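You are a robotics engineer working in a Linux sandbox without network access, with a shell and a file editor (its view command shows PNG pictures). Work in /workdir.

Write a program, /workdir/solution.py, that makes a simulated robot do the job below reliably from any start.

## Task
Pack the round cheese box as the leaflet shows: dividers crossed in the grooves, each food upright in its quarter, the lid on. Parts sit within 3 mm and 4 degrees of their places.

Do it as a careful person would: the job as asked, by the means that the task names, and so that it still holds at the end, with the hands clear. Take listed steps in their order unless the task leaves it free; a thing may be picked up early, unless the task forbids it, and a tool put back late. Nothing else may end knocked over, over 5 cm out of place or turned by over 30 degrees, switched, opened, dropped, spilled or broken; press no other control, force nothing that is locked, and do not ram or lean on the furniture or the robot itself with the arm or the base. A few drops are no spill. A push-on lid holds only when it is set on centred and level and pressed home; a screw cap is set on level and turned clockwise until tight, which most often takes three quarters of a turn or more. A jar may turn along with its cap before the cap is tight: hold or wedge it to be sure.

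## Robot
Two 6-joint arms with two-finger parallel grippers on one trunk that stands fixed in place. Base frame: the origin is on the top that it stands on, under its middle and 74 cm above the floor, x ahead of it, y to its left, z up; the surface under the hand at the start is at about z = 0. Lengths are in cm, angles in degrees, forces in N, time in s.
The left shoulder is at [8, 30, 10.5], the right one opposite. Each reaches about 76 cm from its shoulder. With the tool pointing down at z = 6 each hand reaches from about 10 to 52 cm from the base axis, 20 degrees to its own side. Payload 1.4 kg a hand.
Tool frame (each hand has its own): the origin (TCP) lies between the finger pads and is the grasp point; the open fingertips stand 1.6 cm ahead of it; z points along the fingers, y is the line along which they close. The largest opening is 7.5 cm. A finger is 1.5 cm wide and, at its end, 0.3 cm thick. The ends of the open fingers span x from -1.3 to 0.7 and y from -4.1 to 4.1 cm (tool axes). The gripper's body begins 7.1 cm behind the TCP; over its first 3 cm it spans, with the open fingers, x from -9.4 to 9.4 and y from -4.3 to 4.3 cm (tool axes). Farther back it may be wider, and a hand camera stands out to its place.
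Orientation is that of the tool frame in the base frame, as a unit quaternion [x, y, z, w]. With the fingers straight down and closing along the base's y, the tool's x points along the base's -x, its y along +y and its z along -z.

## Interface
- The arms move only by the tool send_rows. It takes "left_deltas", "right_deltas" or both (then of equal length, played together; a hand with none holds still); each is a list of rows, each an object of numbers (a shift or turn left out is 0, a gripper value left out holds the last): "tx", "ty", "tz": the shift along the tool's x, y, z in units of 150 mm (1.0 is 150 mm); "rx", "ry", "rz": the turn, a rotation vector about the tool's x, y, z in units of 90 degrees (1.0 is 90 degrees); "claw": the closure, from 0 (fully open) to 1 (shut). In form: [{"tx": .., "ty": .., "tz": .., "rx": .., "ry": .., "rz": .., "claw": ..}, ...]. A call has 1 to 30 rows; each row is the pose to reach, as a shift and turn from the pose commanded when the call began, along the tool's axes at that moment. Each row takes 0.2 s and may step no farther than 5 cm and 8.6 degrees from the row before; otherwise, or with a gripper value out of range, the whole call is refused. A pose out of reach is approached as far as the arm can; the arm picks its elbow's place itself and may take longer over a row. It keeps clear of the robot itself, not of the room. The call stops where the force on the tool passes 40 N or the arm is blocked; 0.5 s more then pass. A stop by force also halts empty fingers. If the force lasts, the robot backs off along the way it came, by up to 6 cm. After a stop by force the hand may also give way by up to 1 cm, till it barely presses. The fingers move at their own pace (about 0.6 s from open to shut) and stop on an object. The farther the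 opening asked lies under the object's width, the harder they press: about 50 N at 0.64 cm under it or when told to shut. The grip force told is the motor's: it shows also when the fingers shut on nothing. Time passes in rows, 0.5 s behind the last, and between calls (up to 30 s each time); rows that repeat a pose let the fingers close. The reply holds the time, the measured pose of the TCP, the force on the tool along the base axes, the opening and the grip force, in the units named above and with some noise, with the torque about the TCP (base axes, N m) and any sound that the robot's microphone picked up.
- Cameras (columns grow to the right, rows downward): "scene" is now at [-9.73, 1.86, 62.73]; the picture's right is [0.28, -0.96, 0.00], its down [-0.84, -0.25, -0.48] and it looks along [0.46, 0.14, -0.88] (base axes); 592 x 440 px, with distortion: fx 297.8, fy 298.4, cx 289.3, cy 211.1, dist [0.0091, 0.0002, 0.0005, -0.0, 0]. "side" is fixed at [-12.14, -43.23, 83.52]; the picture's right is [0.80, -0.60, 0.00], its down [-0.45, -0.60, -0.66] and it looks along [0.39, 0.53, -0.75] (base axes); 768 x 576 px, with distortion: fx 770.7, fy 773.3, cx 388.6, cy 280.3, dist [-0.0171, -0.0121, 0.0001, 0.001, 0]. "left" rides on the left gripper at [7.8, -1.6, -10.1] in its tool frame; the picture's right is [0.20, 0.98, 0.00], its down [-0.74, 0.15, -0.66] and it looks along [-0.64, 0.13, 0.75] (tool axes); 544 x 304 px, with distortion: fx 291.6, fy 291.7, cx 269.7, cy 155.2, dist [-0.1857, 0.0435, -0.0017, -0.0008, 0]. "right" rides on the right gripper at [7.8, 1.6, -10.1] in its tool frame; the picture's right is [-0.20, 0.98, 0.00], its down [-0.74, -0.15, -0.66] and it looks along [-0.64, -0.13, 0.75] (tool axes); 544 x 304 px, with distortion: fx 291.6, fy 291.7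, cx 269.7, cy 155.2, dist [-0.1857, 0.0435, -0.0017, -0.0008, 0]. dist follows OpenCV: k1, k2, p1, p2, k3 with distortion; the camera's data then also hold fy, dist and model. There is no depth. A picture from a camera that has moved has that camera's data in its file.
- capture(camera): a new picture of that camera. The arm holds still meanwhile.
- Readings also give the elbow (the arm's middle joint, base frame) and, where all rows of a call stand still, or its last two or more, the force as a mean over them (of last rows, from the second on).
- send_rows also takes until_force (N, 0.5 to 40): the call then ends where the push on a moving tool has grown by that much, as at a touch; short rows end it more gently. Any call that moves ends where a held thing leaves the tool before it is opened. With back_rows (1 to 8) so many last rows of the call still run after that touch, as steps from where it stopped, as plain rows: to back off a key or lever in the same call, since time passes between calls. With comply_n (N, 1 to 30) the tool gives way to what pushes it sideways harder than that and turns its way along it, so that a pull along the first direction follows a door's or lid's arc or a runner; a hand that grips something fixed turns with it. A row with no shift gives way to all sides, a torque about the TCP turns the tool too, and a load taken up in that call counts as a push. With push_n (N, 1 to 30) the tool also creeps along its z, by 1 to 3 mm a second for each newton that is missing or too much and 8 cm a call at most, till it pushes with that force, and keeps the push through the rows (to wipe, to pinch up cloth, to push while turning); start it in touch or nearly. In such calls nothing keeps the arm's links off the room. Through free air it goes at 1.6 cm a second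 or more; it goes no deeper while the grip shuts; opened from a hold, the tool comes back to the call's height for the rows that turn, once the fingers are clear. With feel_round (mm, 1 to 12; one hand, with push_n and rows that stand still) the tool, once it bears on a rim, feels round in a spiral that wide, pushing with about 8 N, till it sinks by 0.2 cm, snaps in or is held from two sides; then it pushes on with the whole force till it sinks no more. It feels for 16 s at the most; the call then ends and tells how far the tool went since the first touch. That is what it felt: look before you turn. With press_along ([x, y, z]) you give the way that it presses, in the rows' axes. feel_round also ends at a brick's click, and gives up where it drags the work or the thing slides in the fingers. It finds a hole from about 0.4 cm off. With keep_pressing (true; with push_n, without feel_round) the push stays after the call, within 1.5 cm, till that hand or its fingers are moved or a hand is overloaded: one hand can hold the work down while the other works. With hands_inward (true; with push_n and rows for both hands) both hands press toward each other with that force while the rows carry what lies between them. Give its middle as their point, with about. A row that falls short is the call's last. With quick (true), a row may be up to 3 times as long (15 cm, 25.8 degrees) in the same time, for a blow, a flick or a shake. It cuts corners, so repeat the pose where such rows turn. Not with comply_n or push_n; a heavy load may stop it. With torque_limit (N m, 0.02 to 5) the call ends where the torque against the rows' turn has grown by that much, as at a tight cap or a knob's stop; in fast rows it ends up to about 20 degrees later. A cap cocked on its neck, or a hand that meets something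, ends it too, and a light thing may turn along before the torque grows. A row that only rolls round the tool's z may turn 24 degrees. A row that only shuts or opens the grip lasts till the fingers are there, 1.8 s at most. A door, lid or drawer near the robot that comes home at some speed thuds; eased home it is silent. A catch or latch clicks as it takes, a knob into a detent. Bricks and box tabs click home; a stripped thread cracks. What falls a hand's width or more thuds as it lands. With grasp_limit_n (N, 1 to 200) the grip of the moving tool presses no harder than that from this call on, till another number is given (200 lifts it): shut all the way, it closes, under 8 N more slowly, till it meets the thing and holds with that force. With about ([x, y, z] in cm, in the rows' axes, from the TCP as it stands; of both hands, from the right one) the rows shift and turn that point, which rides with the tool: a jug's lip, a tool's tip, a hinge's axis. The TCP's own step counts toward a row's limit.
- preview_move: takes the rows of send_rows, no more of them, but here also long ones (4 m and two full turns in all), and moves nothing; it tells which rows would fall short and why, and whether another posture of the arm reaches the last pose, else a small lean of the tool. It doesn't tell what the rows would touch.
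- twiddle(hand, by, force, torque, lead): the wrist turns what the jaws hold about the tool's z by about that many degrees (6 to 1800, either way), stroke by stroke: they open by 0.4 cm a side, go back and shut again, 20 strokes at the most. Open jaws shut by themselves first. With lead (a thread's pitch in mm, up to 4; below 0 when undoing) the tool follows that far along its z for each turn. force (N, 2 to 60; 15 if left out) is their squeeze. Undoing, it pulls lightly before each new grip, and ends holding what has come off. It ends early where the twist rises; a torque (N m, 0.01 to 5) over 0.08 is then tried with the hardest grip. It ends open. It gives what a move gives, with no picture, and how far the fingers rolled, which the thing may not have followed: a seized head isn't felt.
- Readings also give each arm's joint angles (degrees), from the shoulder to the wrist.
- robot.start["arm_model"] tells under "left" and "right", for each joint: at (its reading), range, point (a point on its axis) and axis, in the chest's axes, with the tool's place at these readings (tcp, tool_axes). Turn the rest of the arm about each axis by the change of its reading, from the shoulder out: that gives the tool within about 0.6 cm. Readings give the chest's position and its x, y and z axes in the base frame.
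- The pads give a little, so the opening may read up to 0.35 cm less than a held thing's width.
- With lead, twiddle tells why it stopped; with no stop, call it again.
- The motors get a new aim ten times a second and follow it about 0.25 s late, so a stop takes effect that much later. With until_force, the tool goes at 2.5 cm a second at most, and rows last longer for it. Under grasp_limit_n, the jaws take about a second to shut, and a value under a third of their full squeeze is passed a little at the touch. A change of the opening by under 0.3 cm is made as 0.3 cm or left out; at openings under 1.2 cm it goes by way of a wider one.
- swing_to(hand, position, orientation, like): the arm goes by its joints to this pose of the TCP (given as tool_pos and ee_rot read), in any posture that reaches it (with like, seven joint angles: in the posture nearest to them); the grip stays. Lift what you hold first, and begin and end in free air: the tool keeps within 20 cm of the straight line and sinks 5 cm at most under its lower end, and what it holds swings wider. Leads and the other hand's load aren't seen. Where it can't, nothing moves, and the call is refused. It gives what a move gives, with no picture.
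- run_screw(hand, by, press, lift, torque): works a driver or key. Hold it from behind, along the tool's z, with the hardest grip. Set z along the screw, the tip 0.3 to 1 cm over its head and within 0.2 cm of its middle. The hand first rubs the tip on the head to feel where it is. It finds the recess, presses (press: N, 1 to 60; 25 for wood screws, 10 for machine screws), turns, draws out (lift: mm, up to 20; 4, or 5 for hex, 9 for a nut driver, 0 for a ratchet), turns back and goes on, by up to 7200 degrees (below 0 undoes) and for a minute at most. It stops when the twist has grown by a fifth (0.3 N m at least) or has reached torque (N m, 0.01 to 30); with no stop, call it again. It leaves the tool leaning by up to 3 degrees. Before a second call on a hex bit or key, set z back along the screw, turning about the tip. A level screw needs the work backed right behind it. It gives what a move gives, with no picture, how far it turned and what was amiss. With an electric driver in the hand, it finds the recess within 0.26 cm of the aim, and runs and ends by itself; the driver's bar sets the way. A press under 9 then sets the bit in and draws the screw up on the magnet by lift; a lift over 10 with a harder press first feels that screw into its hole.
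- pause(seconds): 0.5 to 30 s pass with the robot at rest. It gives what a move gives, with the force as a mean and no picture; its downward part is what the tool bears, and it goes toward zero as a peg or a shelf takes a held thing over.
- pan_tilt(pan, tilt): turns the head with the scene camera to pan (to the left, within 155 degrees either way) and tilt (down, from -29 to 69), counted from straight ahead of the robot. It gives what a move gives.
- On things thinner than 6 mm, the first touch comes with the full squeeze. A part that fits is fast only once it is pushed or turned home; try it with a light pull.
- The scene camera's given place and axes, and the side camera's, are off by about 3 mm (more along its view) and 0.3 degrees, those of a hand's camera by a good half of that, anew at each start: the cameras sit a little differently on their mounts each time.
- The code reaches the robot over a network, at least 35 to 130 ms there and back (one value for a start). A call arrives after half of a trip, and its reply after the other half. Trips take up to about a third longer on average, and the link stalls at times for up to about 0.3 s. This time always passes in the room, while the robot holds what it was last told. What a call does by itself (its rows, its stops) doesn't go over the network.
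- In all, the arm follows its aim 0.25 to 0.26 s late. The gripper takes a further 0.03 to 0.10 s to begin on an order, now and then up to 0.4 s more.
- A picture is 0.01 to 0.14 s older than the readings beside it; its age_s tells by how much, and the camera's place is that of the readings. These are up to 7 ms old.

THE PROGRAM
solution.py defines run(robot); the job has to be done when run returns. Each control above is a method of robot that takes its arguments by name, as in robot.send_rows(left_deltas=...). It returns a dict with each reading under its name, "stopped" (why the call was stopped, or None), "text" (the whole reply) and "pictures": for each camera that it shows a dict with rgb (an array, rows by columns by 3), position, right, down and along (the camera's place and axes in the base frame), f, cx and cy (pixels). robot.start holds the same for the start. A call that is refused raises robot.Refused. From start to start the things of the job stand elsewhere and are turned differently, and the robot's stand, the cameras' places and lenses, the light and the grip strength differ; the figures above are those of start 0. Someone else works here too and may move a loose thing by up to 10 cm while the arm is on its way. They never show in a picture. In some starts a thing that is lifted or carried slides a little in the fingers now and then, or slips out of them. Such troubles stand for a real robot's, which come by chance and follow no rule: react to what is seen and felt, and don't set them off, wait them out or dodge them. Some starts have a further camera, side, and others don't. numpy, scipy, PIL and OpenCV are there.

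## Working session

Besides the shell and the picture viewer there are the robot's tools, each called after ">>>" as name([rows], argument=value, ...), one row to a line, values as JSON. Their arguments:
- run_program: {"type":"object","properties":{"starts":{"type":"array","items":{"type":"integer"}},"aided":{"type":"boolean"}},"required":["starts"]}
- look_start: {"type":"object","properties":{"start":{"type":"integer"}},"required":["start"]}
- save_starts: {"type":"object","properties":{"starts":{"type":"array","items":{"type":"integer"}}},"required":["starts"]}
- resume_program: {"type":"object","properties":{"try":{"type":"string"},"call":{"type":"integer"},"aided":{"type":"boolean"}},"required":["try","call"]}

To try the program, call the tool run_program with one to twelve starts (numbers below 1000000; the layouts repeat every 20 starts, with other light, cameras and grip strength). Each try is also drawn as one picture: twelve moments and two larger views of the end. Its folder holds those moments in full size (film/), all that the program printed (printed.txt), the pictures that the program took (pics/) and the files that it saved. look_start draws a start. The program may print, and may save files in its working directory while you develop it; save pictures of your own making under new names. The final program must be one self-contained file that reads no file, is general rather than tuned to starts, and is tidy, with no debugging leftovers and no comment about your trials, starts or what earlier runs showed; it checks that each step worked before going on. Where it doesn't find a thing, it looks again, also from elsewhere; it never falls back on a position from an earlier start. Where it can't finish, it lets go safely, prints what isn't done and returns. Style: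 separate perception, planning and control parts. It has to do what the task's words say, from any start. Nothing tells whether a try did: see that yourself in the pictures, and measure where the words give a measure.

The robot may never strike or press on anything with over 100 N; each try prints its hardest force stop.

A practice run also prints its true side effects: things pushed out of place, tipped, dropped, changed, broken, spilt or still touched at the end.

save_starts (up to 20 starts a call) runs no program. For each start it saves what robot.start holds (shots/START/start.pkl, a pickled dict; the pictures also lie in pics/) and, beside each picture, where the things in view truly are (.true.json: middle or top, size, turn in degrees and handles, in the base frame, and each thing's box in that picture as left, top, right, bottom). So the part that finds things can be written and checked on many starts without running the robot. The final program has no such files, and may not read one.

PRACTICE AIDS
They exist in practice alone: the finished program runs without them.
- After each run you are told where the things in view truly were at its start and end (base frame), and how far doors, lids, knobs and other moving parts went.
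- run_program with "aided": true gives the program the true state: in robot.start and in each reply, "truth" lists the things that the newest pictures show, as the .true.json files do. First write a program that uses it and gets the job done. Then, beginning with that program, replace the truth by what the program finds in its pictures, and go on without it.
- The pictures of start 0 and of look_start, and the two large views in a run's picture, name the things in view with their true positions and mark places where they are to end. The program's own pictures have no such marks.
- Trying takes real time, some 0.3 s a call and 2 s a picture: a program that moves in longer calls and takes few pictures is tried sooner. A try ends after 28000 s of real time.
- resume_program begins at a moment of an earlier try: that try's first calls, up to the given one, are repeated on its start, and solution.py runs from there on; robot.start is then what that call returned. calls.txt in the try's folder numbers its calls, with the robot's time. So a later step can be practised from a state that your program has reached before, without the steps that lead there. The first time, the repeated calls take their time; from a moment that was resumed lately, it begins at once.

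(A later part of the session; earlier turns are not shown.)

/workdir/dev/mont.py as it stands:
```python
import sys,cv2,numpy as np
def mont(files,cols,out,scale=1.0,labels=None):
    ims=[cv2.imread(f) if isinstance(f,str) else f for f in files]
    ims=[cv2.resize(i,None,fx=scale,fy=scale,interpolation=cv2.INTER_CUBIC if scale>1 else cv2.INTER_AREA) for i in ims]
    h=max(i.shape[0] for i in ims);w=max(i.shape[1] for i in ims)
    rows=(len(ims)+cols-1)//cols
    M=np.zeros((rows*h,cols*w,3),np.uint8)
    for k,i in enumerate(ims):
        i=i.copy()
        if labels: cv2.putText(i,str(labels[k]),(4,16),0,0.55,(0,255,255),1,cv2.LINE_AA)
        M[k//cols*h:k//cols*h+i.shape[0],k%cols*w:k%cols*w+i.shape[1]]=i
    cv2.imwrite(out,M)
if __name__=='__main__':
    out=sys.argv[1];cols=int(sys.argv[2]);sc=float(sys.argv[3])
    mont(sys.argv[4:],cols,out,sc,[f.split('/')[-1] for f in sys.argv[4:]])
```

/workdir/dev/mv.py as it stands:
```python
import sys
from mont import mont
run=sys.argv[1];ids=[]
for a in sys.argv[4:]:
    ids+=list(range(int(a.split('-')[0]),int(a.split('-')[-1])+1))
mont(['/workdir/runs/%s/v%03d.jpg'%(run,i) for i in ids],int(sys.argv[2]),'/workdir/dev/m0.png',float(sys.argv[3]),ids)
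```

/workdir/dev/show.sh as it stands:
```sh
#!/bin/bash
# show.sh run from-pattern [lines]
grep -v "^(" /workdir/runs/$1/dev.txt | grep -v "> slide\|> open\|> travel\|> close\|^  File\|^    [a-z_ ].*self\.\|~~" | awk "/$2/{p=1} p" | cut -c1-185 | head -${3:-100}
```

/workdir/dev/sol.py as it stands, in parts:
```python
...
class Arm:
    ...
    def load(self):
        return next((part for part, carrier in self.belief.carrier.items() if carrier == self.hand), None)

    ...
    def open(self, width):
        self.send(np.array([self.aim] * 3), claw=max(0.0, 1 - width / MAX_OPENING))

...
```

```bash
cd /workdir; dev/show.sh 009_start12 "pack lid" 150; ls runs/009_start12 | head -80
```

```text
> pack lid
 > pick lid left [-0.41 0.00 3.82]y0.0 p15.0 r0.0
   #320 t553 l 3 rows  0.0 rd [18.52 24.01 9.02]y51.3 p16.2 r-3.6 F [-2 1 -3] w 7.46 0.2  
   #321 t558 l 21 rows   rd [21.22 54.63 9.85]y60.9 p18.0 r-1.0 F [-1 -1 0] w 7.46 0.1  
  PIC 50 left #322
    obs lid ok n238 q0.91 c0.92 off [0.15 0.20 0.27] [0.2 -0.3 0.0] est [-26.88 0.76 2.36] tilt0.1 err [0.11 -0.06 0.01] tilt0
   #323 t562 l 3 rows  0.3946666666666666 rd [21.22 54.71 9.91]y60.9 p18.0 r-1.0 F [-0 0 0] w 4.46 0.0  
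   #324 t564 l 5 rows   rd [22.47 57.18 9.15]y61.3 p18.2 r-0.9 F [0 -2 -0] w 4.46 0.0  
   #325 t565 l 5 rows   rd [22.81 57.71 7.18]y61.2 p18.6 r-0.9 F [-1 0 1] w 4.46 0.1  
  PIC 51 left #326
    obs lid ok n203 q0.88 c0.85 off [0.01 0.00 0.17] [0.2 -0.2 -0.0] est [-26.87 0.75 2.37] tilt0.1 err [0.13 -0.06 0.03] tilt0
  > settle [23.24 55.90 6.67]y57.8 p15.0 r0.2 0.08
    #327 t567 l 3 rows   rd [22.61 57.50 6.91]y60.8 p18.2 r-0.4 F [1 2 0] w 4.46 0.1  
    #328 t568 l 3 rows   rd [22.62 57.49 7.05]y61.0 p18.4 r-0.5 F [1 1 -1] w 4.46 0.1  
    #329 t569 l 3 rows   rd [22.70 57.45 7.13]y61.0 p18.5 r-0.6 F [0 1 -1] w 4.46 0.1  
    settled [0.02 0.01 -0.04] [-0.1 -0.0 0.0]
   #330 t571 l 7 rows   rd [22.88 57.44 5.30]y60.9 p19.0 r-0.8 F [-0 0 1] w 4.46 0.1  
  > settle [23.24 55.90 4.24]y57.8 p15.0 r0.2 0.1
    #331 t573 l 3 rows   rd [22.74 57.40 4.70]y61.0 p18.5 r-0.8 F [-0 -0 0] w 4.46 0.0  
    settled [0.05 -0.02 -0.00] [0.0 -0.2 0.0]
   #332 t575 l 7 rows {'grasp_limit_n': 40} 1.0 rd [22.70 57.34 4.55]y61.1 p18.3 r-0.7 F [0 2 2] w 2.47 35.5  
   #333 t576 l 2 rows   rd [22.70 57.34 4.55]y61.1 p18.3 r-0.7 F [1 1 2] w 2.47 35.3  
   #334 t579 l 9 rows   rd [22.57 57.25 10.45]y61.0 p17.3 r-0.5 F [1 -0 -2] w 2.47 35.9  
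  PIC 52 left #335
    obs lid ok n193 q0.80 c0.65 off [0.08 0.02 0.14] [0.3 -0.5 -0.0] est [-26.82 0.65 8.38] tilt0.7 err [0.08 -0.05 0.13] tilt1
 > place_fitting lid left [-0.41 0.00 3.82]y0.0 p15.0 r0.0
   #336 t585 l 25 rows   rd [22.93 29.62 10.84]y-2.3 p17.5 r-0.8 F [0 -0 1] w 2.47 35.2  
  > watcher lid left [-0.41 0.00 3.82]y0.0 p15.0 r0.0
    #337 t586 r 3 rows  0.0 rd [29.68 -29.22 30.81]y-3.1 p52.3 r5.2 F [0 -0 0] w 7.49 0.0  
    #338 t590 r 17 rows   rd [33.76 -2.92 21.90]y39.0 p44.9 r4.7 F [1 -0 0] w 7.49 0.1  
    #339 t594 r 16 rows   rd [18.08 19.20 15.58]y70.6 p40.1 r4.5 F [-0 -2 -1] w 7.49 0.0  
  > settle [22.99 29.42 10.57]y-5.7 p14.4 r-0.1 0.15
    #340 t595 l 3 rows   rd [22.78 29.61 10.81]y-2.5 p17.3 r-0.8 F [1 0 0] w 2.47 35.2  
    settled [0.04 0.02 0.01] [-0.2 0.0 -0.0]
  PIC 53 left #341
    obs box out of view
    obs lid ok n193 q0.79 c0.62 off [-0.01 0.00 0.03] [0.0 0.1 -0.0] est [-0.01 0.02 9.02] tilt0.2 err [0.00 -0.07 0.12] tilt0
  PIC 54 right #342
    obs box ok n73 q0.74 c0.37 off [0.11 -0.02 0.16] [0.0 0.0 -0.0] est [23.51 29.36 2.80] tilt0.1 yaw-88.3 TRUE [23.1 29.5 2.8] yaw-85.0
    obs lid ok n258 q0.88 c0.84 off [-0.04 -0.15 -0.05] [-0.4 0.3 -0.0] est [0.08 -0.02 9.00] tilt0.2 err [0.10 -0.11 0.10] tilt0
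  > settle [22.99 29.43 10.56]y-5.7 p14.5 r-0.1
    #343 t598 l 3 rows   rd [22.72 29.70 10.82]y-2.7 p17.2 r-0.8 F [0 -0 -1] w 2.47 35.0  
    #344 t599 l 3 rows   rd [22.67 29.69 10.86]y-2.9 p17.6 r-0.6 F [1 -0 1] w 2.47 35.3  
    #345 t600 l 3 rows   rd [22.67 29.69 10.86]y-2.9 p17.6 r-0.6 F [1 -0 -0] w 2.47 35.2  
    #346 t602 l 3 rows   rd [22.72 29.62 10.72]y-2.4 p17.0 r-0.7 F [-1 1 -2] w 2.47 35.2  
    #347 t603 l 3 rows   rd [22.79 29.67 10.78]y-2.4 p17.4 r-0.7 F [0 -0 0] w 2.47 35.4  
    settled [0.01 -0.00 -0.03] [-0.0 0.1 -0.2]
  > settle [22.99 29.43 9.66]y-5.7 p14.5 r-0.1 0.15
    #348 t604 l 3 rows   rd [22.82 29.65 10.08]y-2.6 p17.7 r-0.6 F [1 -1 1] w 2.47 35.6  
    #349 t605 l 3 rows   rd [22.82 29.71 9.91]y-2.8 p17.5 r-0.7 F [-1 0 -0] w 2.47 35.8  
    settled [0.05 0.04 -0.00] [0.1 -0.1 0.1]
  PIC 55 left #350
    obs box out of view
    obs lid ok n193 q0.81 c0.62 off [-0.01 0.00 0.02] [0.0 -0.0 -0.0] est [-0.05 0.03 8.08] tilt0.1 err [0.06 -0.17 0.08] tilt0
  PIC 56 right #351
    obs box ok n48 q0.81 cnan off [0.00 0.06 0.03] [-0.0 -0.0 -0.0] est [23.52 29.38 2.80] tilt0.1 yaw-88.3 TRUE [23.1 29.5 2.8] yaw-85.0
    obs lid ok n273 q0.86 c0.85 off [0.01 -0.11 0.01] [-0.1 0.0 -0.0] est [-0.00 0.01 8.06] tilt0.1 err [0.11 -0.18 0.06] tilt0
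  > settle [23.00 29.43 9.66]y-5.7 p14.5 r-0.1
    settled [0.01 0.00 -0.04] [0.1 -0.1 0.1]
   #352 t608 l 15 rows {'until_force': 15}  rd [22.76 29.72 9.05]y-2.9 p17.4 r-0.7 F [-0 -0 1] w 2.47 35.2  ["left hand out of reach, approached as far as the arm can: row 5 (row 5: the
   SETBACK the left hand was stopped: out of reach
Traceback (most recent call last):
<run_path>.Setback: the left hand was stopped: out of reach

calls.txt
dev.txt
film
film.png
joint.pkl
log.pkl
pics
printed.txt
solution.py
v001.jpg
v002.jpg
v003.jpg
v004.jpg
v005.jpg
v006.jpg
v007.jpg
v008.jpg
v009.jpg
v010.jpg
v011.jpg
v012.jpg
v013.jpg
v014.jpg
v015.jpg
v016.jpg
v017.jpg
v018.jpg
v019.jpg
v020.jpg
v021.jpg
v022.jpg
v023.jpg
v024.jpg
v025.jpg
v026.jpg
v027.jpg
v028.jpg
v029.jpg
v030.jpg
v031.jpg
v032.jpg
v033.jpg
v034.jpg
v035.jpg
v036.jpg
v037.jpg
v038.jpg
v039.jpg
v040.jpg
v041.jpg
v042.jpg
v043.jpg
v044.jpg
v045.jpg
v046.jpg
v047.jpg
v048.jpg
v049.jpg
v050.jpg
v051.jpg
v052.jpg
v053.jpg
v054.jpg
v055.jpg
v056.jpg
```

```bash
cd /workdir/dev; python - <<'E'
import pickle
L=pickle.load(open('/workdir/runs/009_start12/log.pkl','rb'))
n,k,o=L[-1]
print(o['text'][:2500])
print([ (round(r['tx']*15,2),round(r['tz']*15,2)) for r in k['left_deltas']])
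import json
print(json.dumps(o.get('truth'))[:3000])
E
cat ../runs/009_start12/printed.txt; tail -5 ../runs/009_start12/calls.txt; python mv.py 009_start12 2 0.8 53-56
```

```text
time: 607.8
left_tool_pos: [22.76, 29.72, 9.05]
left_ee_rot: [0.026, 0.988, -0.01, 0.151]
left_wrist_force: [-0.5, -0.3, 1.3]
left_wrist_torque: [0.05, 0.04, 0.02]
left_grip_width: 2.47
left_finger_force: 35.2
left_joint angles: [0.1, -30.5, 0.0, 134.1, 59.1, 88.5, -2.7]
left_elbow: [-5.4, 30.0, 33.2]
left hand out of reach, approached as far as the arm can: row 5 (row 5: the arm would meet the robot's body; short by 0.6 cm and 0.0 degrees)
right_tool_pos: [18.06, 19.24, 15.6]
right_ee_rot: [-0.553, 0.758, 0.229, 0.259]
right_wrist_force: [0.5, -2.0, -1.0]
right_wrist_torque: [0.03, -0.01, 0.04]
right_grip_width: 7.49
right_finger_force: 0.0
right_joint angles: [75.4, 25.5, 0.0, 72.8, 41.4, 88.6, 3.7]
right_elbow: [9.38, -17.09, 34.3]
left joints allow a turn about the tool's z of: [0.0, -140.0]
chest position: [-0.0, -0.01, 10.49]
chest axes: [[1.0, 0.0, 0.0], [0.0, 1.0, 0.0], [0.0, 0.0, 1.0]]
head pan, tilt: [26.2, 56.8]
[(0.02, 0.07), (0.08, 0.25), (0.17, 0.54), (0.29, 0.89), (0.42, 1.31), (0.57, 1.75), (0.72, 2.21), (0.86, 2.66), (0.99, 3.07), (1.11, 3.43), (1.2, 3.71), (1.26, 3.9), (1.28, 3.96), (1.28, 3.96), (1.28, 3.96)]
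[{"name": "round cheese box", "centre": [23.1, 29.5, 2.8], "size": [17.4, 17.4, 5.6], "yaw": -85.0, "tilt": 0, "foot_top_z": [0.0, 5.6]}, {"name": "notched divider", "centre": [23.1, 29.5, 2.7], "size": [16.4, 0.4, 4.4], "yaw": -85.0, "tilt": 0, "foot_top_z": [0.5, 4.9]}, {"name": "notched divider", "centre": [23.1, 29.5, 2.7], "size": [16.4, 0.4, 4.4], "yaw": 5.0, "tilt": 180, "foot_top_z": [0.5, 4.9]}, {"name": "waxed cheddar truckle", "centre": [26.5, 26.6, 2.4], "size": [4.6, 4.6, 3.8], "yaw": -43.0, "tilt": 0, "foot_top_z": [0.5, 4.3]}, {"name": "cracker stack", "centre": [26.2, 32.7, 2.6], "size": [4.3, 4.3, 4.1], "yaw": 24.0, "tilt": 0, "foot_top_z": [0.5, 4.6]}, {"name": "herb goat cheese", "centre": [19.7, 32.5, 2.3], "size": [4.2, 4.2, 3.6], "yaw": -66.0, "tilt": 0, "foot_top_z": [0.5, 4.1]}, {"name": "fig chutney jar", "centre": [20.0, 26.1, 2.7], "size": [4.2, 4.2, 4.3], "yaw": 12.0, "tilt": 0, "foot_top_z": [0.5, 4.8]}, {"name": "round box lid", "centre": [23.2, 29.6, 7.2], "size": [18.4, 18.4, 4.0], "yaw": -148.0, "tilt": 0, "foot_top_z": [5.1, 9.3]}, {"name": "picnic tray", "centre": [24.3, 2.7, 1.0], "size": [22.0, 28.0, 2.0], "yaw": -88.0, "tilt": 0, "foot_top_z": [0.0, 2.0]}, {"name": "picnic cheese box leaflet", "centre": [49.1, 30.0, 13.3], "size": [42.0, 19.3, 26.5], "yaw": -90.0, "tilt": 0, "foot_top_z": [0.0, 26.5]}, {"name": "lid tray", "centre": [23.1, 56.5, 0.6], "size": [22.0, 28.0, 1.1], "yaw": -84.0, "tilt": 0, "foot_top_z": [0.0, 1.1]}]
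t608 setback: the left hand was stopped: out of reach
{self.hand} hand was stopped: {stopped or 'out of reach'}")
<run_path>.Setback: the left hand was stopped: out of reach

A 0.16/0.1 B 0.13/3.4 cheddar 0.17/1.8 crackers 0.07/0.0 goat 0.17/0.6 jar 0.16/0.6 t608 cpu43 pics56 calls352
348 604.0 s send_rows
349 605.2 s send_rows
350 605.3 s capture
351 605.7 s capture
352 607.8 s send_rows
```

View /workdir/dev/m0.png

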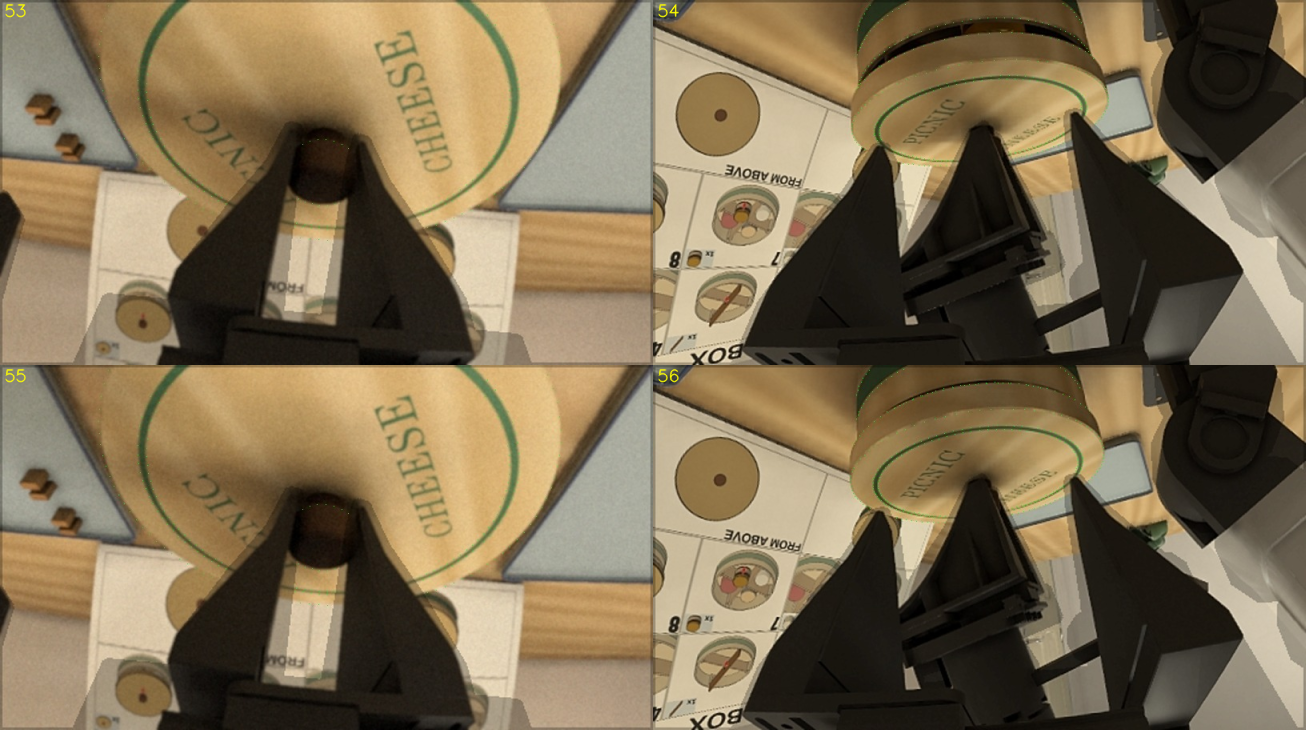

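```bash
cd /workdir; grep -n "obs box\|PACKED\|> pack\|stopped\|as much" runs/009_start12/dev.txt | cut -c1-200 | head -80
```

```text
19:   obs box ok n182 q0.84 c0.94 off [-0.29 0.11 -0.14] [0.9 -1.6 0.9] est [23.51 29.24 2.80] tilt0.0 yaw-52.1 TRUE [23.2 29.5 2.8] yaw-85.0
23:   obs box ok n277 q0.85 c0.94 off [-0.07 -0.12 -0.06] [0.0 0.1 -0.4] est [23.49 29.24 2.80] tilt0.0 yaw-85.3 TRUE [23.2 29.5 2.8] yaw-85.0
27:   obs box ok n286 q0.89 c0.81 off [-0.30 0.01 0.06] [0.3 -0.0 0.1] est [23.48 29.27 2.80] tilt0.0 yaw-85.3 TRUE [23.2 29.5 2.8] yaw-85.0
39:   obs box ok n354 q0.89 c0.81 off [-1.15 -1.99 -0.26] [-2.7 2.2 -0.5] est [23.56 29.29 2.80] tilt0.0 yaw-85.1 TRUE [23.2 29.5 2.8] yaw-85.0
43:   obs box ok n345 q0.87 c0.84 off [0.04 0.31 -0.04] [-0.0 0.5 -0.3] est [23.57 29.29 2.80] tilt0.0 yaw-85.2 TRUE [23.2 29.5 2.8] yaw-85.0
47:   obs box ok n317 q0.93 c0.80 off [-0.02 -0.09 0.15] [0.1 -0.0 0.0] est [23.57 29.29 2.80] tilt0.0 yaw-85.2 TRUE [23.2 29.5 2.8] yaw-85.0
48:> pack A
105:    obs box ok n230 q0.94 c0.89 off [-0.08 -0.04 0.03] [-0.0 -0.1 0.1] est [23.57 29.33 2.81] tilt0.0 yaw-85.2 TRUE [23.2 29.5 2.8] yaw-85.0
108:    obs box ok n280 q0.90 c0.84 off [-0.02 0.00 0.10] [-0.0 0.1 0.1] est [23.58 29.35 2.81] tilt0.0 yaw-85.2 TRUE [23.2 29.5 2.8] yaw-85.0
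133:    obs box ok n240 q0.93 c0.87 off [0.04 -0.00 0.02] [-0.0 -0.0 -0.1] est [23.57 29.35 2.81] tilt0.1 yaw-85.2 TRUE [23.2 29.5 2.8] yaw-85.0
136:    obs box ok n271 q0.89 c0.82 off [-0.01 0.02 -0.01] [-0.1 0.1 0.0] est [23.58 29.35 2.81] tilt0.1 yaw-85.2 TRUE [23.2 29.5 2.8] yaw-85.0
145:    obs box ok n232 q0.86 c0.82 off [0.00 -0.02 -0.02] [-0.1 0.0 0.1] est [23.58 29.35 2.81] tilt0.1 yaw-85.2 TRUE [23.1 29.5 2.8] yaw-85.0
153:    obs box ok n316 q0.87 c0.80 off [0.02 -0.02 0.01] [-0.0 -0.0 0.1] est [23.57 29.35 2.81] tilt0.1 yaw-85.2 TRUE [23.1 29.5 2.8] yaw-85.0
155:PACKED A [0.16 0.07] est [-0.02 -0.05 2.78] tilt0.1 yaw-0.0 err [-0.02 -0.15 0.08] tilt0
156:> pack B
220:    obs box ok n201 q0.80 c0.87 off [-0.24 -0.07 0.01] [0.0 0.0 0.1] est [23.57 29.35 2.81] tilt0.1 yaw-85.2 TRUE [23.1 29.5 2.8] yaw-85.0
223:    obs box ok n220 q0.80 c0.90 off [-0.02 -0.19 -0.07] [-0.1 0.0 0.3] est [23.57 29.35 2.80] tilt0.1 yaw-85.2 TRUE [23.1 29.5 2.8] yaw-85.0
251:    obs box ok n193 q0.87 c0.87 off [-0.06 -0.01 0.02] [0.0 -0.0 0.0] est [23.57 29.35 2.81] tilt0.1 yaw-85.2 TRUE [23.1 29.5 2.8] yaw-85.0
254:    obs box ok n195 q0.76 c0.90 off [-0.01 0.01 -0.01] [0.0 0.1 0.3] est [23.57 29.35 2.80] tilt0.1 yaw-85.2 TRUE [23.1 29.5 2.8] yaw-85.0
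271:    obs box ok n229 q0.67 c0.82 off [0.05 -0.03 -0.00] [0.0 0.0 -3.0] est [23.54 29.30 2.81] tilt0.1 yaw-88.2 TRUE [23.1 29.5 2.8] yaw-85.0
280:    obs box ok n270 q0.65 c0.82 off [0.02 0.01 0.02] [-0.0 0.0 -0.1] est [23.53 29.33 2.81] tilt0.1 yaw-88.2 TRUE [23.1 29.5 2.8] yaw-85.0
283:PACKED B [0.13 3.41] est [-0.02 -0.06 2.73] tilt0.2 yaw93.4 err [-0.01 0.04 0.03] tilt180
284:> pack cheddar
336:    obs box ok n147 q0.81 c0.92 off [-0.11 0.01 0.01] [-0.0 0.0 3.2] est [23.53 29.43 2.81] tilt0.1 yaw-85.1 TRUE [23.1 29.5 2.8] yaw-85.0
381:    obs box ok n150 q0.77 c0.70 off [0.01 -0.05 0.04] [0.2 0.0 0.3] est [23.45 29.38 2.81] tilt0.1 yaw-85.0 TRUE [23.1 29.5 2.8] yaw-85.0
411:    obs box ok n180 q0.74 c0.81 off [-0.05 0.08 0.01] [-0.0 -0.0 -0.3] est [23.49 29.40 2.81] tilt0.1 yaw-85.1 TRUE [23.1 29.5 2.8] yaw-85.0
413:PACKED cheddar [0.17 1.76] est [3.21 3.04 2.30] tilt1.8 err [0.03 -0.10 -0.10] tilt0
414:> pack crackers
467:    obs box ok n156 q0.64 c0.94 off [-0.11 -0.00 -0.04] [-0.0 0.0 -3.2] est [23.48 29.46 2.81] tilt0.1 yaw-88.2 TRUE [23.1 29.5 2.8] yaw-85.0
502:    obs box ok n167 q0.66 c0.82 off [-0.11 -0.03 0.03] [-0.0 -0.1 -0.3] est [23.52 29.37 2.80] tilt0.1 yaw-88.3 TRUE [23.1 29.5 2.8] yaw-85.0
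542:    obs box ok n187 q0.74 c0.88 off [-0.02 -0.03 -0.01] [-0.0 -0.1 -0.1] est [23.51 29.34 2.80] tilt0.1 yaw-88.3 TRUE [23.1 29.5 2.8] yaw-85.0
545:PACKED crackers [0.07 0.05] est [-3.19 3.21 2.47] tilt0.0 err [-0.10 0.00 -0.13] tilt0
546:> pack goat
598:    obs box ok n179 q0.85 c0.86 off [-0.09 0.13 0.01] [0.2 0.1 2.7] est [23.57 29.41 2.80] tilt0.1 yaw-85.4 TRUE [23.1 29.5 2.8] yaw-85.0
625:    obs box ok n179 q0.94 c0.77 off [-0.05 -0.01 0.01] [0.1 0.0 -0.0] est [23.56 29.32 2.80] tilt0.1 yaw-85.3 TRUE [23.1 29.5 2.8] yaw-85.0
661:    obs box ok n194 q0.82 c0.80 off [-0.01 0.03 -0.01] [0.1 -0.1 2.8] est [23.57 29.37 2.80] tilt0.1 yaw-82.5 TRUE [23.1 29.5 2.8] yaw-85.0
663:PACKED goat [0.17 0.64] est [-3.35 -3.12 2.26] tilt0.6 err [-0.02 -0.04 -0.03] tilt0
664:> pack jar
709:    obs box ok n167 q0.84 c0.87 off [-0.16 -0.05 -0.02] [-0.1 0.2 -4.1] est [23.53 29.38 2.80] tilt0.1 yaw-88.2 TRUE [23.1 29.5 2.8] yaw-85.0
745:    obs box ok n185 q0.87 c0.80 off [-0.01 -0.01 -0.01] [0.1 0.2 -0.0] est [23.52 29.38 2.80] tilt0.1 yaw-88.1 TRUE [23.1 29.5 2.8] yaw-85.0
783:    obs box ok n203 q0.75 c0.78 off [0.09 0.02 -0.07] [-0.0 0.0 -2.1] est [23.51 29.38 2.80] tilt0.1 yaw-88.3 TRUE [23.1 29.5 2.8] yaw-85.0
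787:PACKED jar [0.16 0.58] est [3.20 -3.15 2.69] tilt0.6 err [-0.10 0.05 -0.01] tilt0
788:> pack lid
839:    obs box out of view
842:    obs box ok n73 q0.74 c0.37 off [0.11 -0.02 0.16] [0.0 0.0 -0.0] est [23.51 29.36 2.80] tilt0.1 yaw-88.3 TRUE [23.1 29.5 2.8] yaw-85.0
863:    obs box out of view
866:    obs box ok n48 q0.81 cnan off [0.00 0.06 0.03] [-0.0 -0.0 -0.0] est [23.52 29.38 2.80] tilt0.1 yaw-88.3 TRUE [23.1 29.5 2.8] yaw-85.0
872:   SETBACK the left hand was stopped: out of reach
907:    raise Setback(f"the {self.hand} hand was stopped: {stopped or 'out of reach'}")
908:<run_path>.Setback: the left hand was stopped: out of reach
```

```bash
cd /workdir; dev/show.sh 009_start12 "pack B" 75
```

```text
> pack B
  #69 t158 r 16 rows   rd [32.56 -8.60 25.28]y22.7 p46.4 r5.6 F [2 3 3] w 7.49 0.1  
  #70 t162 r 16 rows   rd [30.02 -29.31 30.71]y-2.8 p51.9 r4.9 F [0 1 -1] w 7.49 0.1  
 > pick B left [2.19 0.00 3.85]y0.0 p15.0 r0.0
   #71 t164 l 3 rows  0.0 rd [23.04 27.22 8.78]y-82.7 p15.1 r1.1 F [0 -1 -1] w 7.49 0.1  
   #72 t168 l 15 rows   rd [34.64 5.64 9.98]y-85.5 p17.2 r1.2 F [-2 1 -0] w 7.49 0.0  
  PIC 17 left #73
    obs B ok n122 q0.82 c0.67 off [0.14 -0.06 -0.01] [-0.1 0.0 0.1] est [27.44 10.04 2.62] tilt0.1 yaw-2.8 err [0.10 -0.11 -0.02] tilt180
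   #74 t171 l 3 rows  0.6799999999999999 rd [34.70 5.55 9.96]y-85.5 p17.1 r1.3 F [0 -1 2] w 2.4 0.1  
   #75 t172 l 6 rows   rd [34.84 0.21 8.85]y-85.5 p17.6 r0.8 F [-2 1 -2] w 2.4 0.1  
   #76 t174 l 4 rows   rd [34.99 0.07 7.67]y-85.4 p17.7 r0.8 F [0 -0 1] w 2.4 0.1  
  PIC 18 left #77
    obs B ok n87 q0.71 c0.64 off [-0.05 -0.02 0.00] [-0.0 -0.0 0.0] est [27.44 10.04 2.62] tilt0.1 yaw-2.8 err [0.10 -0.11 -0.02] tilt180
  > settle [35.95 0.66 7.04]y-88.0 p15.0 r0.0 0.08
    #78 t176 l 3 rows   rd [34.80 0.09 7.03]y-85.4 p17.0 r0.5 F [-2 3 0] w 2.4 0.2  
    #79 t177 l 3 rows   rd [34.82 0.10 7.13]y-85.1 p17.0 r0.4 F [-1 2 -1] w 2.4 0.0  
    #80 t178 l 3 rows   rd [34.97 0.01 7.16]y-85.1 p17.2 r0.8 F [0 -1 -0] w 2.4 0.0  
    #81 t179 l 3 rows   rd [35.00 0.05 7.18]y-85.4 p17.3 r0.8 F [2 -1 0] w 2.4 0.0  
    #82 t180 l 3 rows   rd [34.93 0.08 7.21]y-85.4 p17.3 r0.8 F [1 -1 -1] w 2.4 0.1  
    settled [0.01 0.02 -0.08] [0.0 0.1 0.1]
   #83 t183 l 8 rows   rd [35.04 -0.06 5.21]y-85.6 p18.0 r1.4 F [1 -0 0] w 2.4 0.0  
  > settle [35.95 0.66 4.24]y-88.0 p15.0 r0.0 0.1
    #84 t184 l 3 rows   rd [34.86 -0.02 4.39]y-85.4 p17.4 r0.8 F [0 1 0] w 2.4 0.0  
    #85 t185 l 3 rows   rd [34.91 0.04 4.35]y-85.4 p17.4 r0.7 F [-0 0 0] w 2.4 0.0  
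    #86 t186 l 3 rows   rd [34.95 0.15 4.33]y-85.3 p17.4 r0.7 F [-2 1 0] w 2.4 0.1  
    #87 t188 l 3 rows   rd [34.96 0.03 4.57]y-85.4 p17.4 r0.7 F [-2 2 -1] w 2.4 0.0  
    settled [0.02 -0.03 0.08] [0.1 -0.0 0.1]
   #88 t190 l 7 rows {'grasp_limit_n': 40} 1.0 rd [34.97 0.01 4.56]y-85.1 p17.2 r0.7 F [-0 0 0] w 0.36 37.8  
   #89 t191 l 2 rows   rd [34.97 0.01 4.56]y-85.1 p17.2 r0.7 F [-0 1 0] w 0.34 38.2  
   #90 t194 l 9 rows   rd [34.91 0.07 10.79]y-85.1 p17.0 r0.4 F [-1 1 -1] w 0.34 37.8  
  PIC 19 left #91
    obs B ok n42 q0.77 cnan off [-0.10 -0.01 0.05] [-0.1 0.7 -0.0] est [27.34 10.06 8.86] tilt0.4 yaw-2.7 err [0.01 -0.09 -0.08] tilt180
 > place_fitting B left [2.19 0.00 3.85]y0.0 p15.0 r0.0
   #92 t200 l 27 rows   rd [25.87 29.44 11.12]y7.9 p17.8 r-1.6 F [0 -0 1] w 0.34 37.6  
  > watcher B left [2.19 0.00 3.85]y0.0 p15.0 r0.0
    #93 t202 r 3 rows  0.0 rd [30.01 -29.34 30.87]y-2.8 p52.2 r5.0 F [1 1 -1] w 7.49 0.0  
    #94 t206 r 16 rows   rd [35.79 -5.22 22.38]y49.4 p45.6 r3.6 F [-4 -4 -5] w 7.49 0.2  
    #95 t209 r 16 rows   rd [22.70 18.30 15.66]y92.9 p41.1 r2.2 F [-1 -3 -0] w 7.49 0.0  
  > settle [25.81 29.53 10.90]y4.8 p14.9 r0.2 0.15
    #96 t211 l 3 rows   rd [25.65 29.66 11.06]y8.4 p17.6 r-1.5 F [1 -1 0] w 0.34 37.6  
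    settled [-0.01 0.04 -0.03] [0.2 -0.1 -0.3]
  PIC 20 left #97
    obs box ok n201 q0.80 c0.87 off [-0.24 -0.07 0.01] [0.0 0.0 0.1] est [23.57 29.35 2.81] tilt0.1 yaw-85.2 TRUE [23.1 29.5 2.8] yaw-85.0
    obs B ok n42 q0.79 cnan off [0.09 0.01 -0.06] [-0.0 0.7 -0.0] est [0.09 0.02 9.11] tilt0.7 yaw90.0 err [-0.01 -0.07 0.01] tilt179
  PIC 21 right #98
    obs box ok n220 q0.80 c0.90 off [-0.02 -0.19 -0.07] [-0.1 0.0 0.3] est [23.57 29.35 2.80] tilt0.1 yaw-85.2 TRUE [23.1 29.5 2.8] yaw-85.0
    obs lid FAIL n230 q0.23 c0.45 off [0.03 0.02 -0.05] [-0.0 0.1 -0.1] est [-26.83 2.18 2.35] tilt0.1 err [0.08 -0.08 -0.01] tilt0
    obs B ok n94 q0.86 c0.86 off [-0.03 0.04 -0.02] [0.0 -0.3 -0.0] est [0.09 -0.01 9.11] tilt0.8 yaw90.0 err [-0.01 -0.10 0.01] tilt179
  > settle [25.84 29.54 10.87]y4.9 p14.7 r0.2
    #99 t214 l 3 rows   rd [25.41 29.75 10.98]y8.1 p16.8 r-0.7 F [-1 0 0] w 0.34 38.1  
    #100 t215 l 3 rows   rd [25.47 29.75 11.00]y8.2 p16.9 r-0.8 F [-2 1 -1] w 0.34 38.0  
    #101 t216 l 3 rows   rd [25.64 29.80 11.12]y8.1 p17.3 r-0.7 F [-1 0 -1] w 0.34 37.9  
    #102 t217 l 3 rows   rd [25.69 29.78 11.15]y8.1 p17.4 r-0.9 F [1 0 0] w 0.34 38.2  
    #103 t218 l 3 rows   rd [25.71 29.73 11.18]y8.3 p17.5 r-0.9 F [1 0 -0] w 0.34 38.3  
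    #104 t220 l 3 rows   rd [25.67 29.76 11.15]y8.1 p17.7 r-0.9 F [0 0 0] w 0.34 37.8  
    settled [0.05 0.01 0.07] [0.1 -0.4 0.0]
  > settle [25.84 29.54 9.17]y4.9 p14.7 r0.2 0.15
    #105 t221 l 4 rows   rd [25.57 29.65 9.40]y8.2 p17.7 r-1.0 F [-0 1 1] w 0.34 38.6  
    #106 t222 l 3 rows   rd [25.53 29.71 9.16]y8.2 p16.9 r-0.8 F [-0 -0 -1] w 0.34 38.3  
    #107 t224 l 3 rows   rd [25.61 29.71 9.28]y8.2 p16.9 r-0.8 F [0 -1 -1] w 0.34 38.7  
    #108 t225 l 3 rows   rd [25.61 29.79 9.33]y8.3 p17.0 r-1.0 F [0 -1 -0] w 0.34 38.4  
    settled [-0.01 0.05 -0.04] [0.1 0.3 -0.1]
  PIC 22 left #109
    obs box ok n193 q0.87 c0.87 off [-0.06 -0.01 0.02] [0.0 -0.0 0.0] est [23.57 29.35 2.81] tilt0.1 yaw-85.2 TRUE [23.1 29.5 2.8] yaw-85.0
    obs B ok n42 q0.86 cnan off [0.10 0.01 -0.01] [-0.0 -0.5 -0.0] est [-0.02 -0.04 7.45] tilt0.3 yaw90.2 err [-0.01 -0.04 0.05] tilt180
  PIC 23 right #110
    obs box ok n195 q0.76 c0.90 off [-0.01 0.01 -0.01] [0.0 0.1 0.3] est [23.57 29.35 2.80] tilt0.1 yaw-85.2 TRUE [23.1 29.5 2.8] yaw-85.0
    obs B ok n102 q0.85 c0.82 off [-0.01 0.01 0.00] [0.0 -0.0 0.0] est [-0.02 -0.05 7.46] tilt0.3 yaw90.2 err [-0.01 -0.05 0.06] tilt180
  > settle [25.84 29.54 9.15]y4.9 p14.6 r0.2
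    #111 t228 l 3 rows   rd [25.65 29.81 9.48]y8.2 p17.5 r-0.7 F [1 1 -0] w 0.34 38.0  
    #112 t229 l 3 rows   rd [25.65 29.83 9.49]y7.8 p17.5 r-1.0 F [0 0 0] w 0.34 38.0  
    #113 t230 l 3 rows   rd [25.72 29.81 9.44]y8.1 p17.6 r-1.1 F [-0 -0 -0] w 0.34 37.6  
    #114 t231 l 3 rows   rd [25.71 29.76 9.42]y8.5 p17.5 r-0.8 F [0 1 1] w 0.34 38.3  
    #115 t233 l 3 rows   rd [25.63 29.76 9.33]y8.3 p17.3 r-0.7 F [2 1 0] w 0.34 38.2  
    settled [0.00 0.00 -0.03] [-0.2 0.0 -0.1]
```

View /workdir/runs/009_start12/film.png

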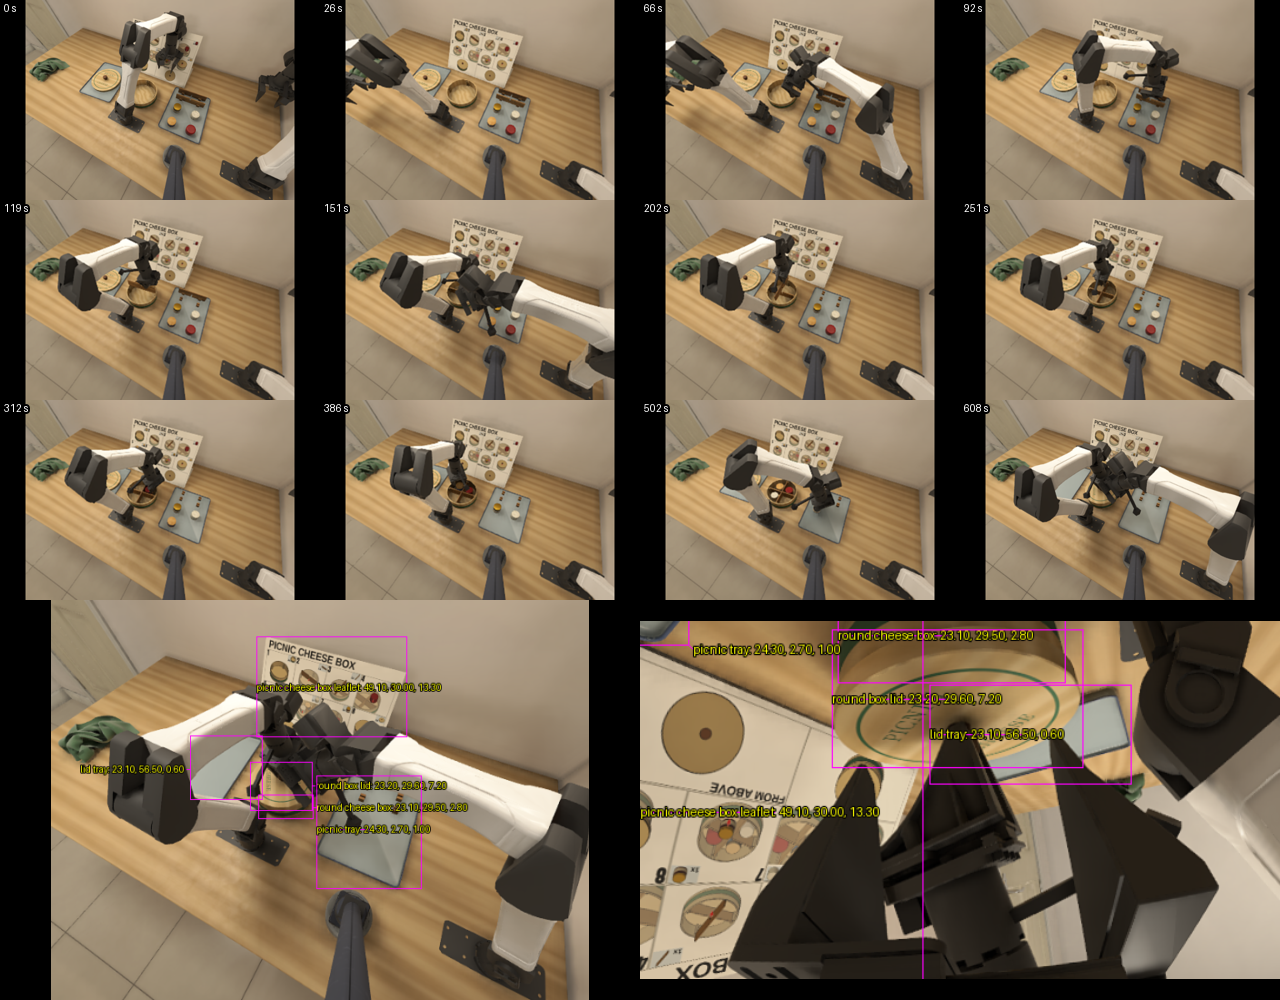

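```bash
cd /workdir/dev; cat > j1.py <<'E'
import pickle,numpy as np
np.set_printoptions(precision=2,suppress=True,linewidth=200)
J=pickle.load(open('/workdir/runs/009_start12/joint.pkl','rb'))
# (hand,n,claw,k,a0,r0,a1,r1,aims)
for j in J[60:115]:
    h,n,c,k,a0,r0,a1,r1,_=j
    if h=='left': print('%2d'%n,'dA',' '.join('%6.2f'%x for x in a1-a0),'| dR',' '.join('%6.2f'%x for x in r1-r0),'| trail',' '.join('%5.2f'%x for x in a1-r1))
E
python j1.py
```

```text
 3 dA   0.11  -0.19  -0.27   0.08  -0.05  -0.02 | dR   0.04   0.12  -0.41   0.39   0.02  -0.27 | trail -0.12  0.34 -0.51 -0.17  0.13 -0.12
 3 dA   0.07  -0.31   0.14  -0.31  -0.07   0.25 | dR   0.00  -0.05   0.05  -0.45   0.15  -0.02 | trail -0.05  0.08 -0.42 -0.03 -0.08  0.15
 3 dA   0.07  -0.26   0.09   0.14  -0.21   0.27 | dR   0.11  -0.03   0.00   0.07  -0.18   0.42 | trail -0.09 -0.14 -0.33  0.03 -0.11  0.01
 3 dA  -0.04  -0.22   0.09   0.07  -0.03  -0.14 | dR  -0.04  -0.17   0.19  -0.02   0.01  -0.04 | trail -0.09 -0.19 -0.43  0.13 -0.15 -0.09
 8 dA   0.00   0.86   4.99  -5.89  -0.04  -0.10 | dR  -0.05   0.15   4.47  -5.54   0.06  -0.05 | trail -0.04  0.51  0.09 -0.22 -0.25 -0.14
 3 dA   0.05   0.77   0.43  -0.33  -0.08  -0.04 | dR  -0.08   0.75   0.70  -0.66  -0.14  -0.10 | trail  0.08  0.54 -0.18  0.11 -0.19 -0.09
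 3 dA   0.13   0.02  -0.27   0.33   0.07   0.06 | dR   0.11   0.11  -0.09   0.11  -0.04   0.12 | trail  0.10  0.45 -0.37  0.33 -0.09 -0.15
 3 dA   0.01  -0.09  -0.18   0.22   0.10  -0.06 | dR   0.15  -0.09   0.18  -0.08  -0.02  -0.01 | trail -0.04  0.45 -0.73  0.63  0.03 -0.19
 3 dA  -0.14   0.00  -0.37   0.30   0.12  -0.05 | dR  -0.11   0.09  -0.69   0.59   0.01   0.05 | trail -0.07  0.37 -0.41  0.33  0.14 -0.29
 7 dA   0.00   0.00   0.00   0.00   0.00   0.00 | dR  -0.04   0.17  -0.24   0.16   0.16  -0.34 | trail -0.02  0.20 -0.17  0.17 -0.01  0.05
 2 dA   0.00   0.00   0.00   0.00   0.00   0.00 | dR   0.00   0.00   0.00   0.00   0.00   0.00 | trail -0.02  0.20 -0.17  0.17 -0.01  0.05
 9 dA  -0.00  -1.13 -13.41  14.53   0.00  -0.00 | dR   0.01  -0.92 -12.88  14.15  -0.03   0.04 | trail -0.03 -0.01 -0.70  0.55  0.01  0.02
27 dA  45.19 -51.06  53.02  -5.84  11.52 -46.37 | dR  44.90 -50.82  52.14  -5.57  11.28 -46.38 | trail  0.25 -0.23  0.16  0.34  0.14  0.00
 3 dA   0.32  -0.29   0.18   0.28   0.14   0.11 | dR   0.68  -0.48   0.37   0.11  -0.14   0.19 | trail -0.05 -0.11 -0.03  0.45  0.29 -0.04
 3 dA  -0.32   0.53  -0.50   0.48   0.65  -0.14 | dR  -0.37   0.56  -0.37   0.83   0.66  -0.12 | trail -0.06  0.02 -0.36  0.19  0.26 -0.09
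 3 dA   0.05  -0.03  -0.13  -0.36  -0.02  -0.01 | dR   0.00   0.03  -0.05  -0.09   0.02  -0.11 | trail -0.01 -0.03 -0.44 -0.08  0.22  0.01
 3 dA   0.05  -0.06  -0.08  -0.27  -0.05   0.09 | dR   0.02   0.06  -0.27  -0.14   0.12   0.15 | trail  0.02 -0.15 -0.25 -0.20  0.05 -0.05
 3 dA   0.03  -0.11   0.19  -0.13  -0.17  -0.05 | dR   0.14  -0.01  -0.05  -0.08  -0.26   0.10 | trail -0.09 -0.25 -0.02 -0.26  0.13 -0.21
 3 dA  -0.11  -0.10   0.23  -0.05   0.08  -0.16 | dR  -0.15  -0.06  -0.02  -0.03   0.07  -0.25 | trail -0.05 -0.29  0.23 -0.28  0.15 -0.11
 3 dA   0.04  -0.04   0.25  -0.03   0.01   0.10 | dR   0.06  -0.32   0.28  -0.19  -0.02   0.18 | trail -0.08 -0.01  0.19 -0.12  0.18 -0.20
 4 dA  -0.03   0.33   3.80  -3.72   0.03  -0.08 | dR  -0.23  -0.22   4.11  -3.88  -0.04  -0.24 | trail  0.13  0.53 -0.11  0.05  0.25 -0.04
 3 dA   0.20   0.54  -0.29   0.16   0.03   0.16 | dR   0.04   0.77   0.00   0.06   0.17  -0.05 | trail  0.29  0.30 -0.41  0.15  0.11  0.17
 3 dA   0.16  -0.23  -0.30   0.10  -0.15   0.21 | dR   0.00   0.18  -0.38   0.20  -0.00   0.00 | trail  0.45 -0.10 -0.33  0.05 -0.05  0.37
 3 dA   0.16  -0.41   0.08  -0.10  -0.16   0.21 | dR   0.44  -0.16  -0.00   0.00  -0.34   0.38 | trail  0.17 -0.35 -0.25 -0.05  0.14  0.20
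 3 dA  -0.20  -0.14  -0.01  -0.09   0.15  -0.00 | dR  -0.23  -0.28  -0.17   0.02   0.34  -0.06 | trail  0.25 -0.14 -0.17 -0.16 -0.16  0.40
 3 dA   0.03   0.15   0.16  -0.12  -0.20   0.06 | dR   0.33  -0.03  -0.00  -0.01  -0.51   0.71 | trail -0.04  0.04 -0.01 -0.27  0.14 -0.25
 3 dA  -0.30   0.18   0.16  -0.11   0.30  -0.65 | dR   0.06   0.05   0.10  -0.27  -0.09  -0.19 | trail -0.40  0.16  0.05 -0.11  0.53 -0.72
 3 dA  -0.35   0.13   0.06   0.16   0.38  -0.47 | dR  -0.41   0.12  -0.04   0.08   0.52  -0.80 | trail -0.34  0.17  0.15 -0.03  0.39 -0.40
 3 dA   0.05   0.00   0.11   0.07  -0.15   0.32 | dR  -0.10   0.06   0.14   0.03   0.11   0.03 | trail -0.19  0.12  0.11  0.01  0.13 -0.10
18 dA   0.15   2.09  10.88 -13.00  -0.26   0.30 | dR   0.07   1.47  10.08 -11.55  -0.00  -0.05 | trail -0.10  0.73  0.92 -1.45 -0.12  0.24
 3 dA   0.00   0.00   0.00   0.00   0.00   0.00 | dR  -0.08   0.31   0.52  -0.83  -0.01   0.15 | trail -0.02  0.42  0.40 -0.62 -0.11  0.10
 7 dA   0.00  -2.09 -10.17  12.25   0.00   0.00 | dR  -0.23  -1.66  -9.16  11.18   0.02  -0.11 | trail  0.21 -0.01 -0.61  0.45 -0.14  0.21
 3 dA   0.00   0.00   0.00   0.00   0.00   0.00 | dR  -0.08   0.05  -0.41   0.49   0.15  -0.18 | trail  0.30 -0.01 -0.15 -0.02 -0.29  0.39
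21 dA -76.84  25.69 -22.26  -4.27  -0.81   1.55 | dR -76.37  25.58 -22.27  -4.34  -1.06   1.80 | trail -0.16  0.10 -0.14  0.05 -0.04  0.13
 3 dA   0.00   0.00   0.00   0.00   0.00   0.00 | dR  -0.04  -0.01  -0.05  -0.03  -0.10   0.14 | trail -0.18  0.11 -0.13  0.02 -0.02  0.02
 5 dA   0.72   7.11  -6.27  -1.13  -0.57   0.54 | dR   0.49   6.81  -5.69  -1.36  -0.41   0.49 | trail  0.05  0.40 -0.70  0.25 -0.17  0.08
 5 dA   0.05   1.24   3.34  -4.58  -0.12   0.11 | dR   0.03   1.06   2.70  -4.24  -0.03  -0.06 | trail  0.07  0.59 -0.05 -0.08 -0.27  0.25
 3 dA   0.16   0.22   0.55  -0.32  -0.15   0.21 | dR   0.21   0.73   0.19  -0.14  -0.40   0.55 | trail  0.05  0.13  0.19 -0.24 -0.20 -0.03
 3 dA  -0.05  -0.50   0.36  -0.18   0.25  -0.33 | dR  -0.09  -0.03   0.26  -0.15   0.14  -0.23 | trail  0.10 -0.34  0.29 -0.27 -0.10 -0.13
 3 dA   0.04  -0.47   0.10  -0.03   0.11  -0.09 | dR   0.08  -0.01  -0.10   0.11   0.02  -0.17 | trail  0.06 -0.80  0.48 -0.41 -0.00 -0.04
 3 dA  -0.04  -0.46   0.20  -0.14   0.09   0.09 | dR  -0.06  -0.88   0.44  -0.38   0.11   0.03 | trail  0.08 -0.37  0.24 -0.17 -0.03  0.01
 3 dA   0.02   0.43  -0.24   0.24  -0.02   0.06 | dR   0.01  -0.02   0.19  -0.08  -0.09   0.09 | trail  0.09  0.07 -0.19  0.15  0.05 -0.01
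 3 dA   0.01   0.45  -0.43   0.32   0.07  -0.02 | dR   0.00   0.24  -0.19   0.27   0.02   0.00 | trail  0.10  0.27 -0.43  0.21  0.10 -0.04
 6 dA   0.01   1.32   3.12  -4.41   0.05  -0.03 | dR   0.08   1.09   2.52  -3.94  -0.03  -0.02 | trail  0.03  0.50  0.17 -0.26  0.18 -0.05
 3 dA  -0.07   0.25   0.60  -0.48   0.08   0.02 | dR  -0.17   0.43   0.55  -0.50   0.23  -0.04 | trail  0.13  0.33  0.22 -0.24  0.03  0.01
 7 dA   0.00   0.00   0.00   0.00   0.00   0.00 | dR  -0.01   0.39  -0.09   0.05   0.02   0.02 | trail  0.14 -0.06  0.31 -0.29  0.01 -0.01
 2 dA   0.00   0.00   0.00   0.00   0.00   0.00 | dR   0.00   0.00   0.00   0.00   0.00   0.00 | trail  0.14 -0.06  0.31 -0.29  0.01 -0.01
 9 dA   0.00  -2.63 -12.13  14.73  -0.00   0.00 | dR   0.08  -2.33 -11.22  14.28  -0.07   0.16 | trail  0.06 -0.36 -0.59  0.16  0.08 -0.17
28 dA  66.43 -29.49  26.55   4.77  -7.17  27.92 | dR  66.35 -30.04  26.00   5.16  -7.05  27.47 | trail  0.16  0.22 -0.13 -0.17 -0.18  0.34
 4 dA   0.94   0.51  -0.22  -0.40   0.47  -1.86 | dR   1.01   0.69  -0.16  -0.14   0.06  -1.15 | trail  0.09  0.11 -0.24 -0.40  0.12 -0.37
```

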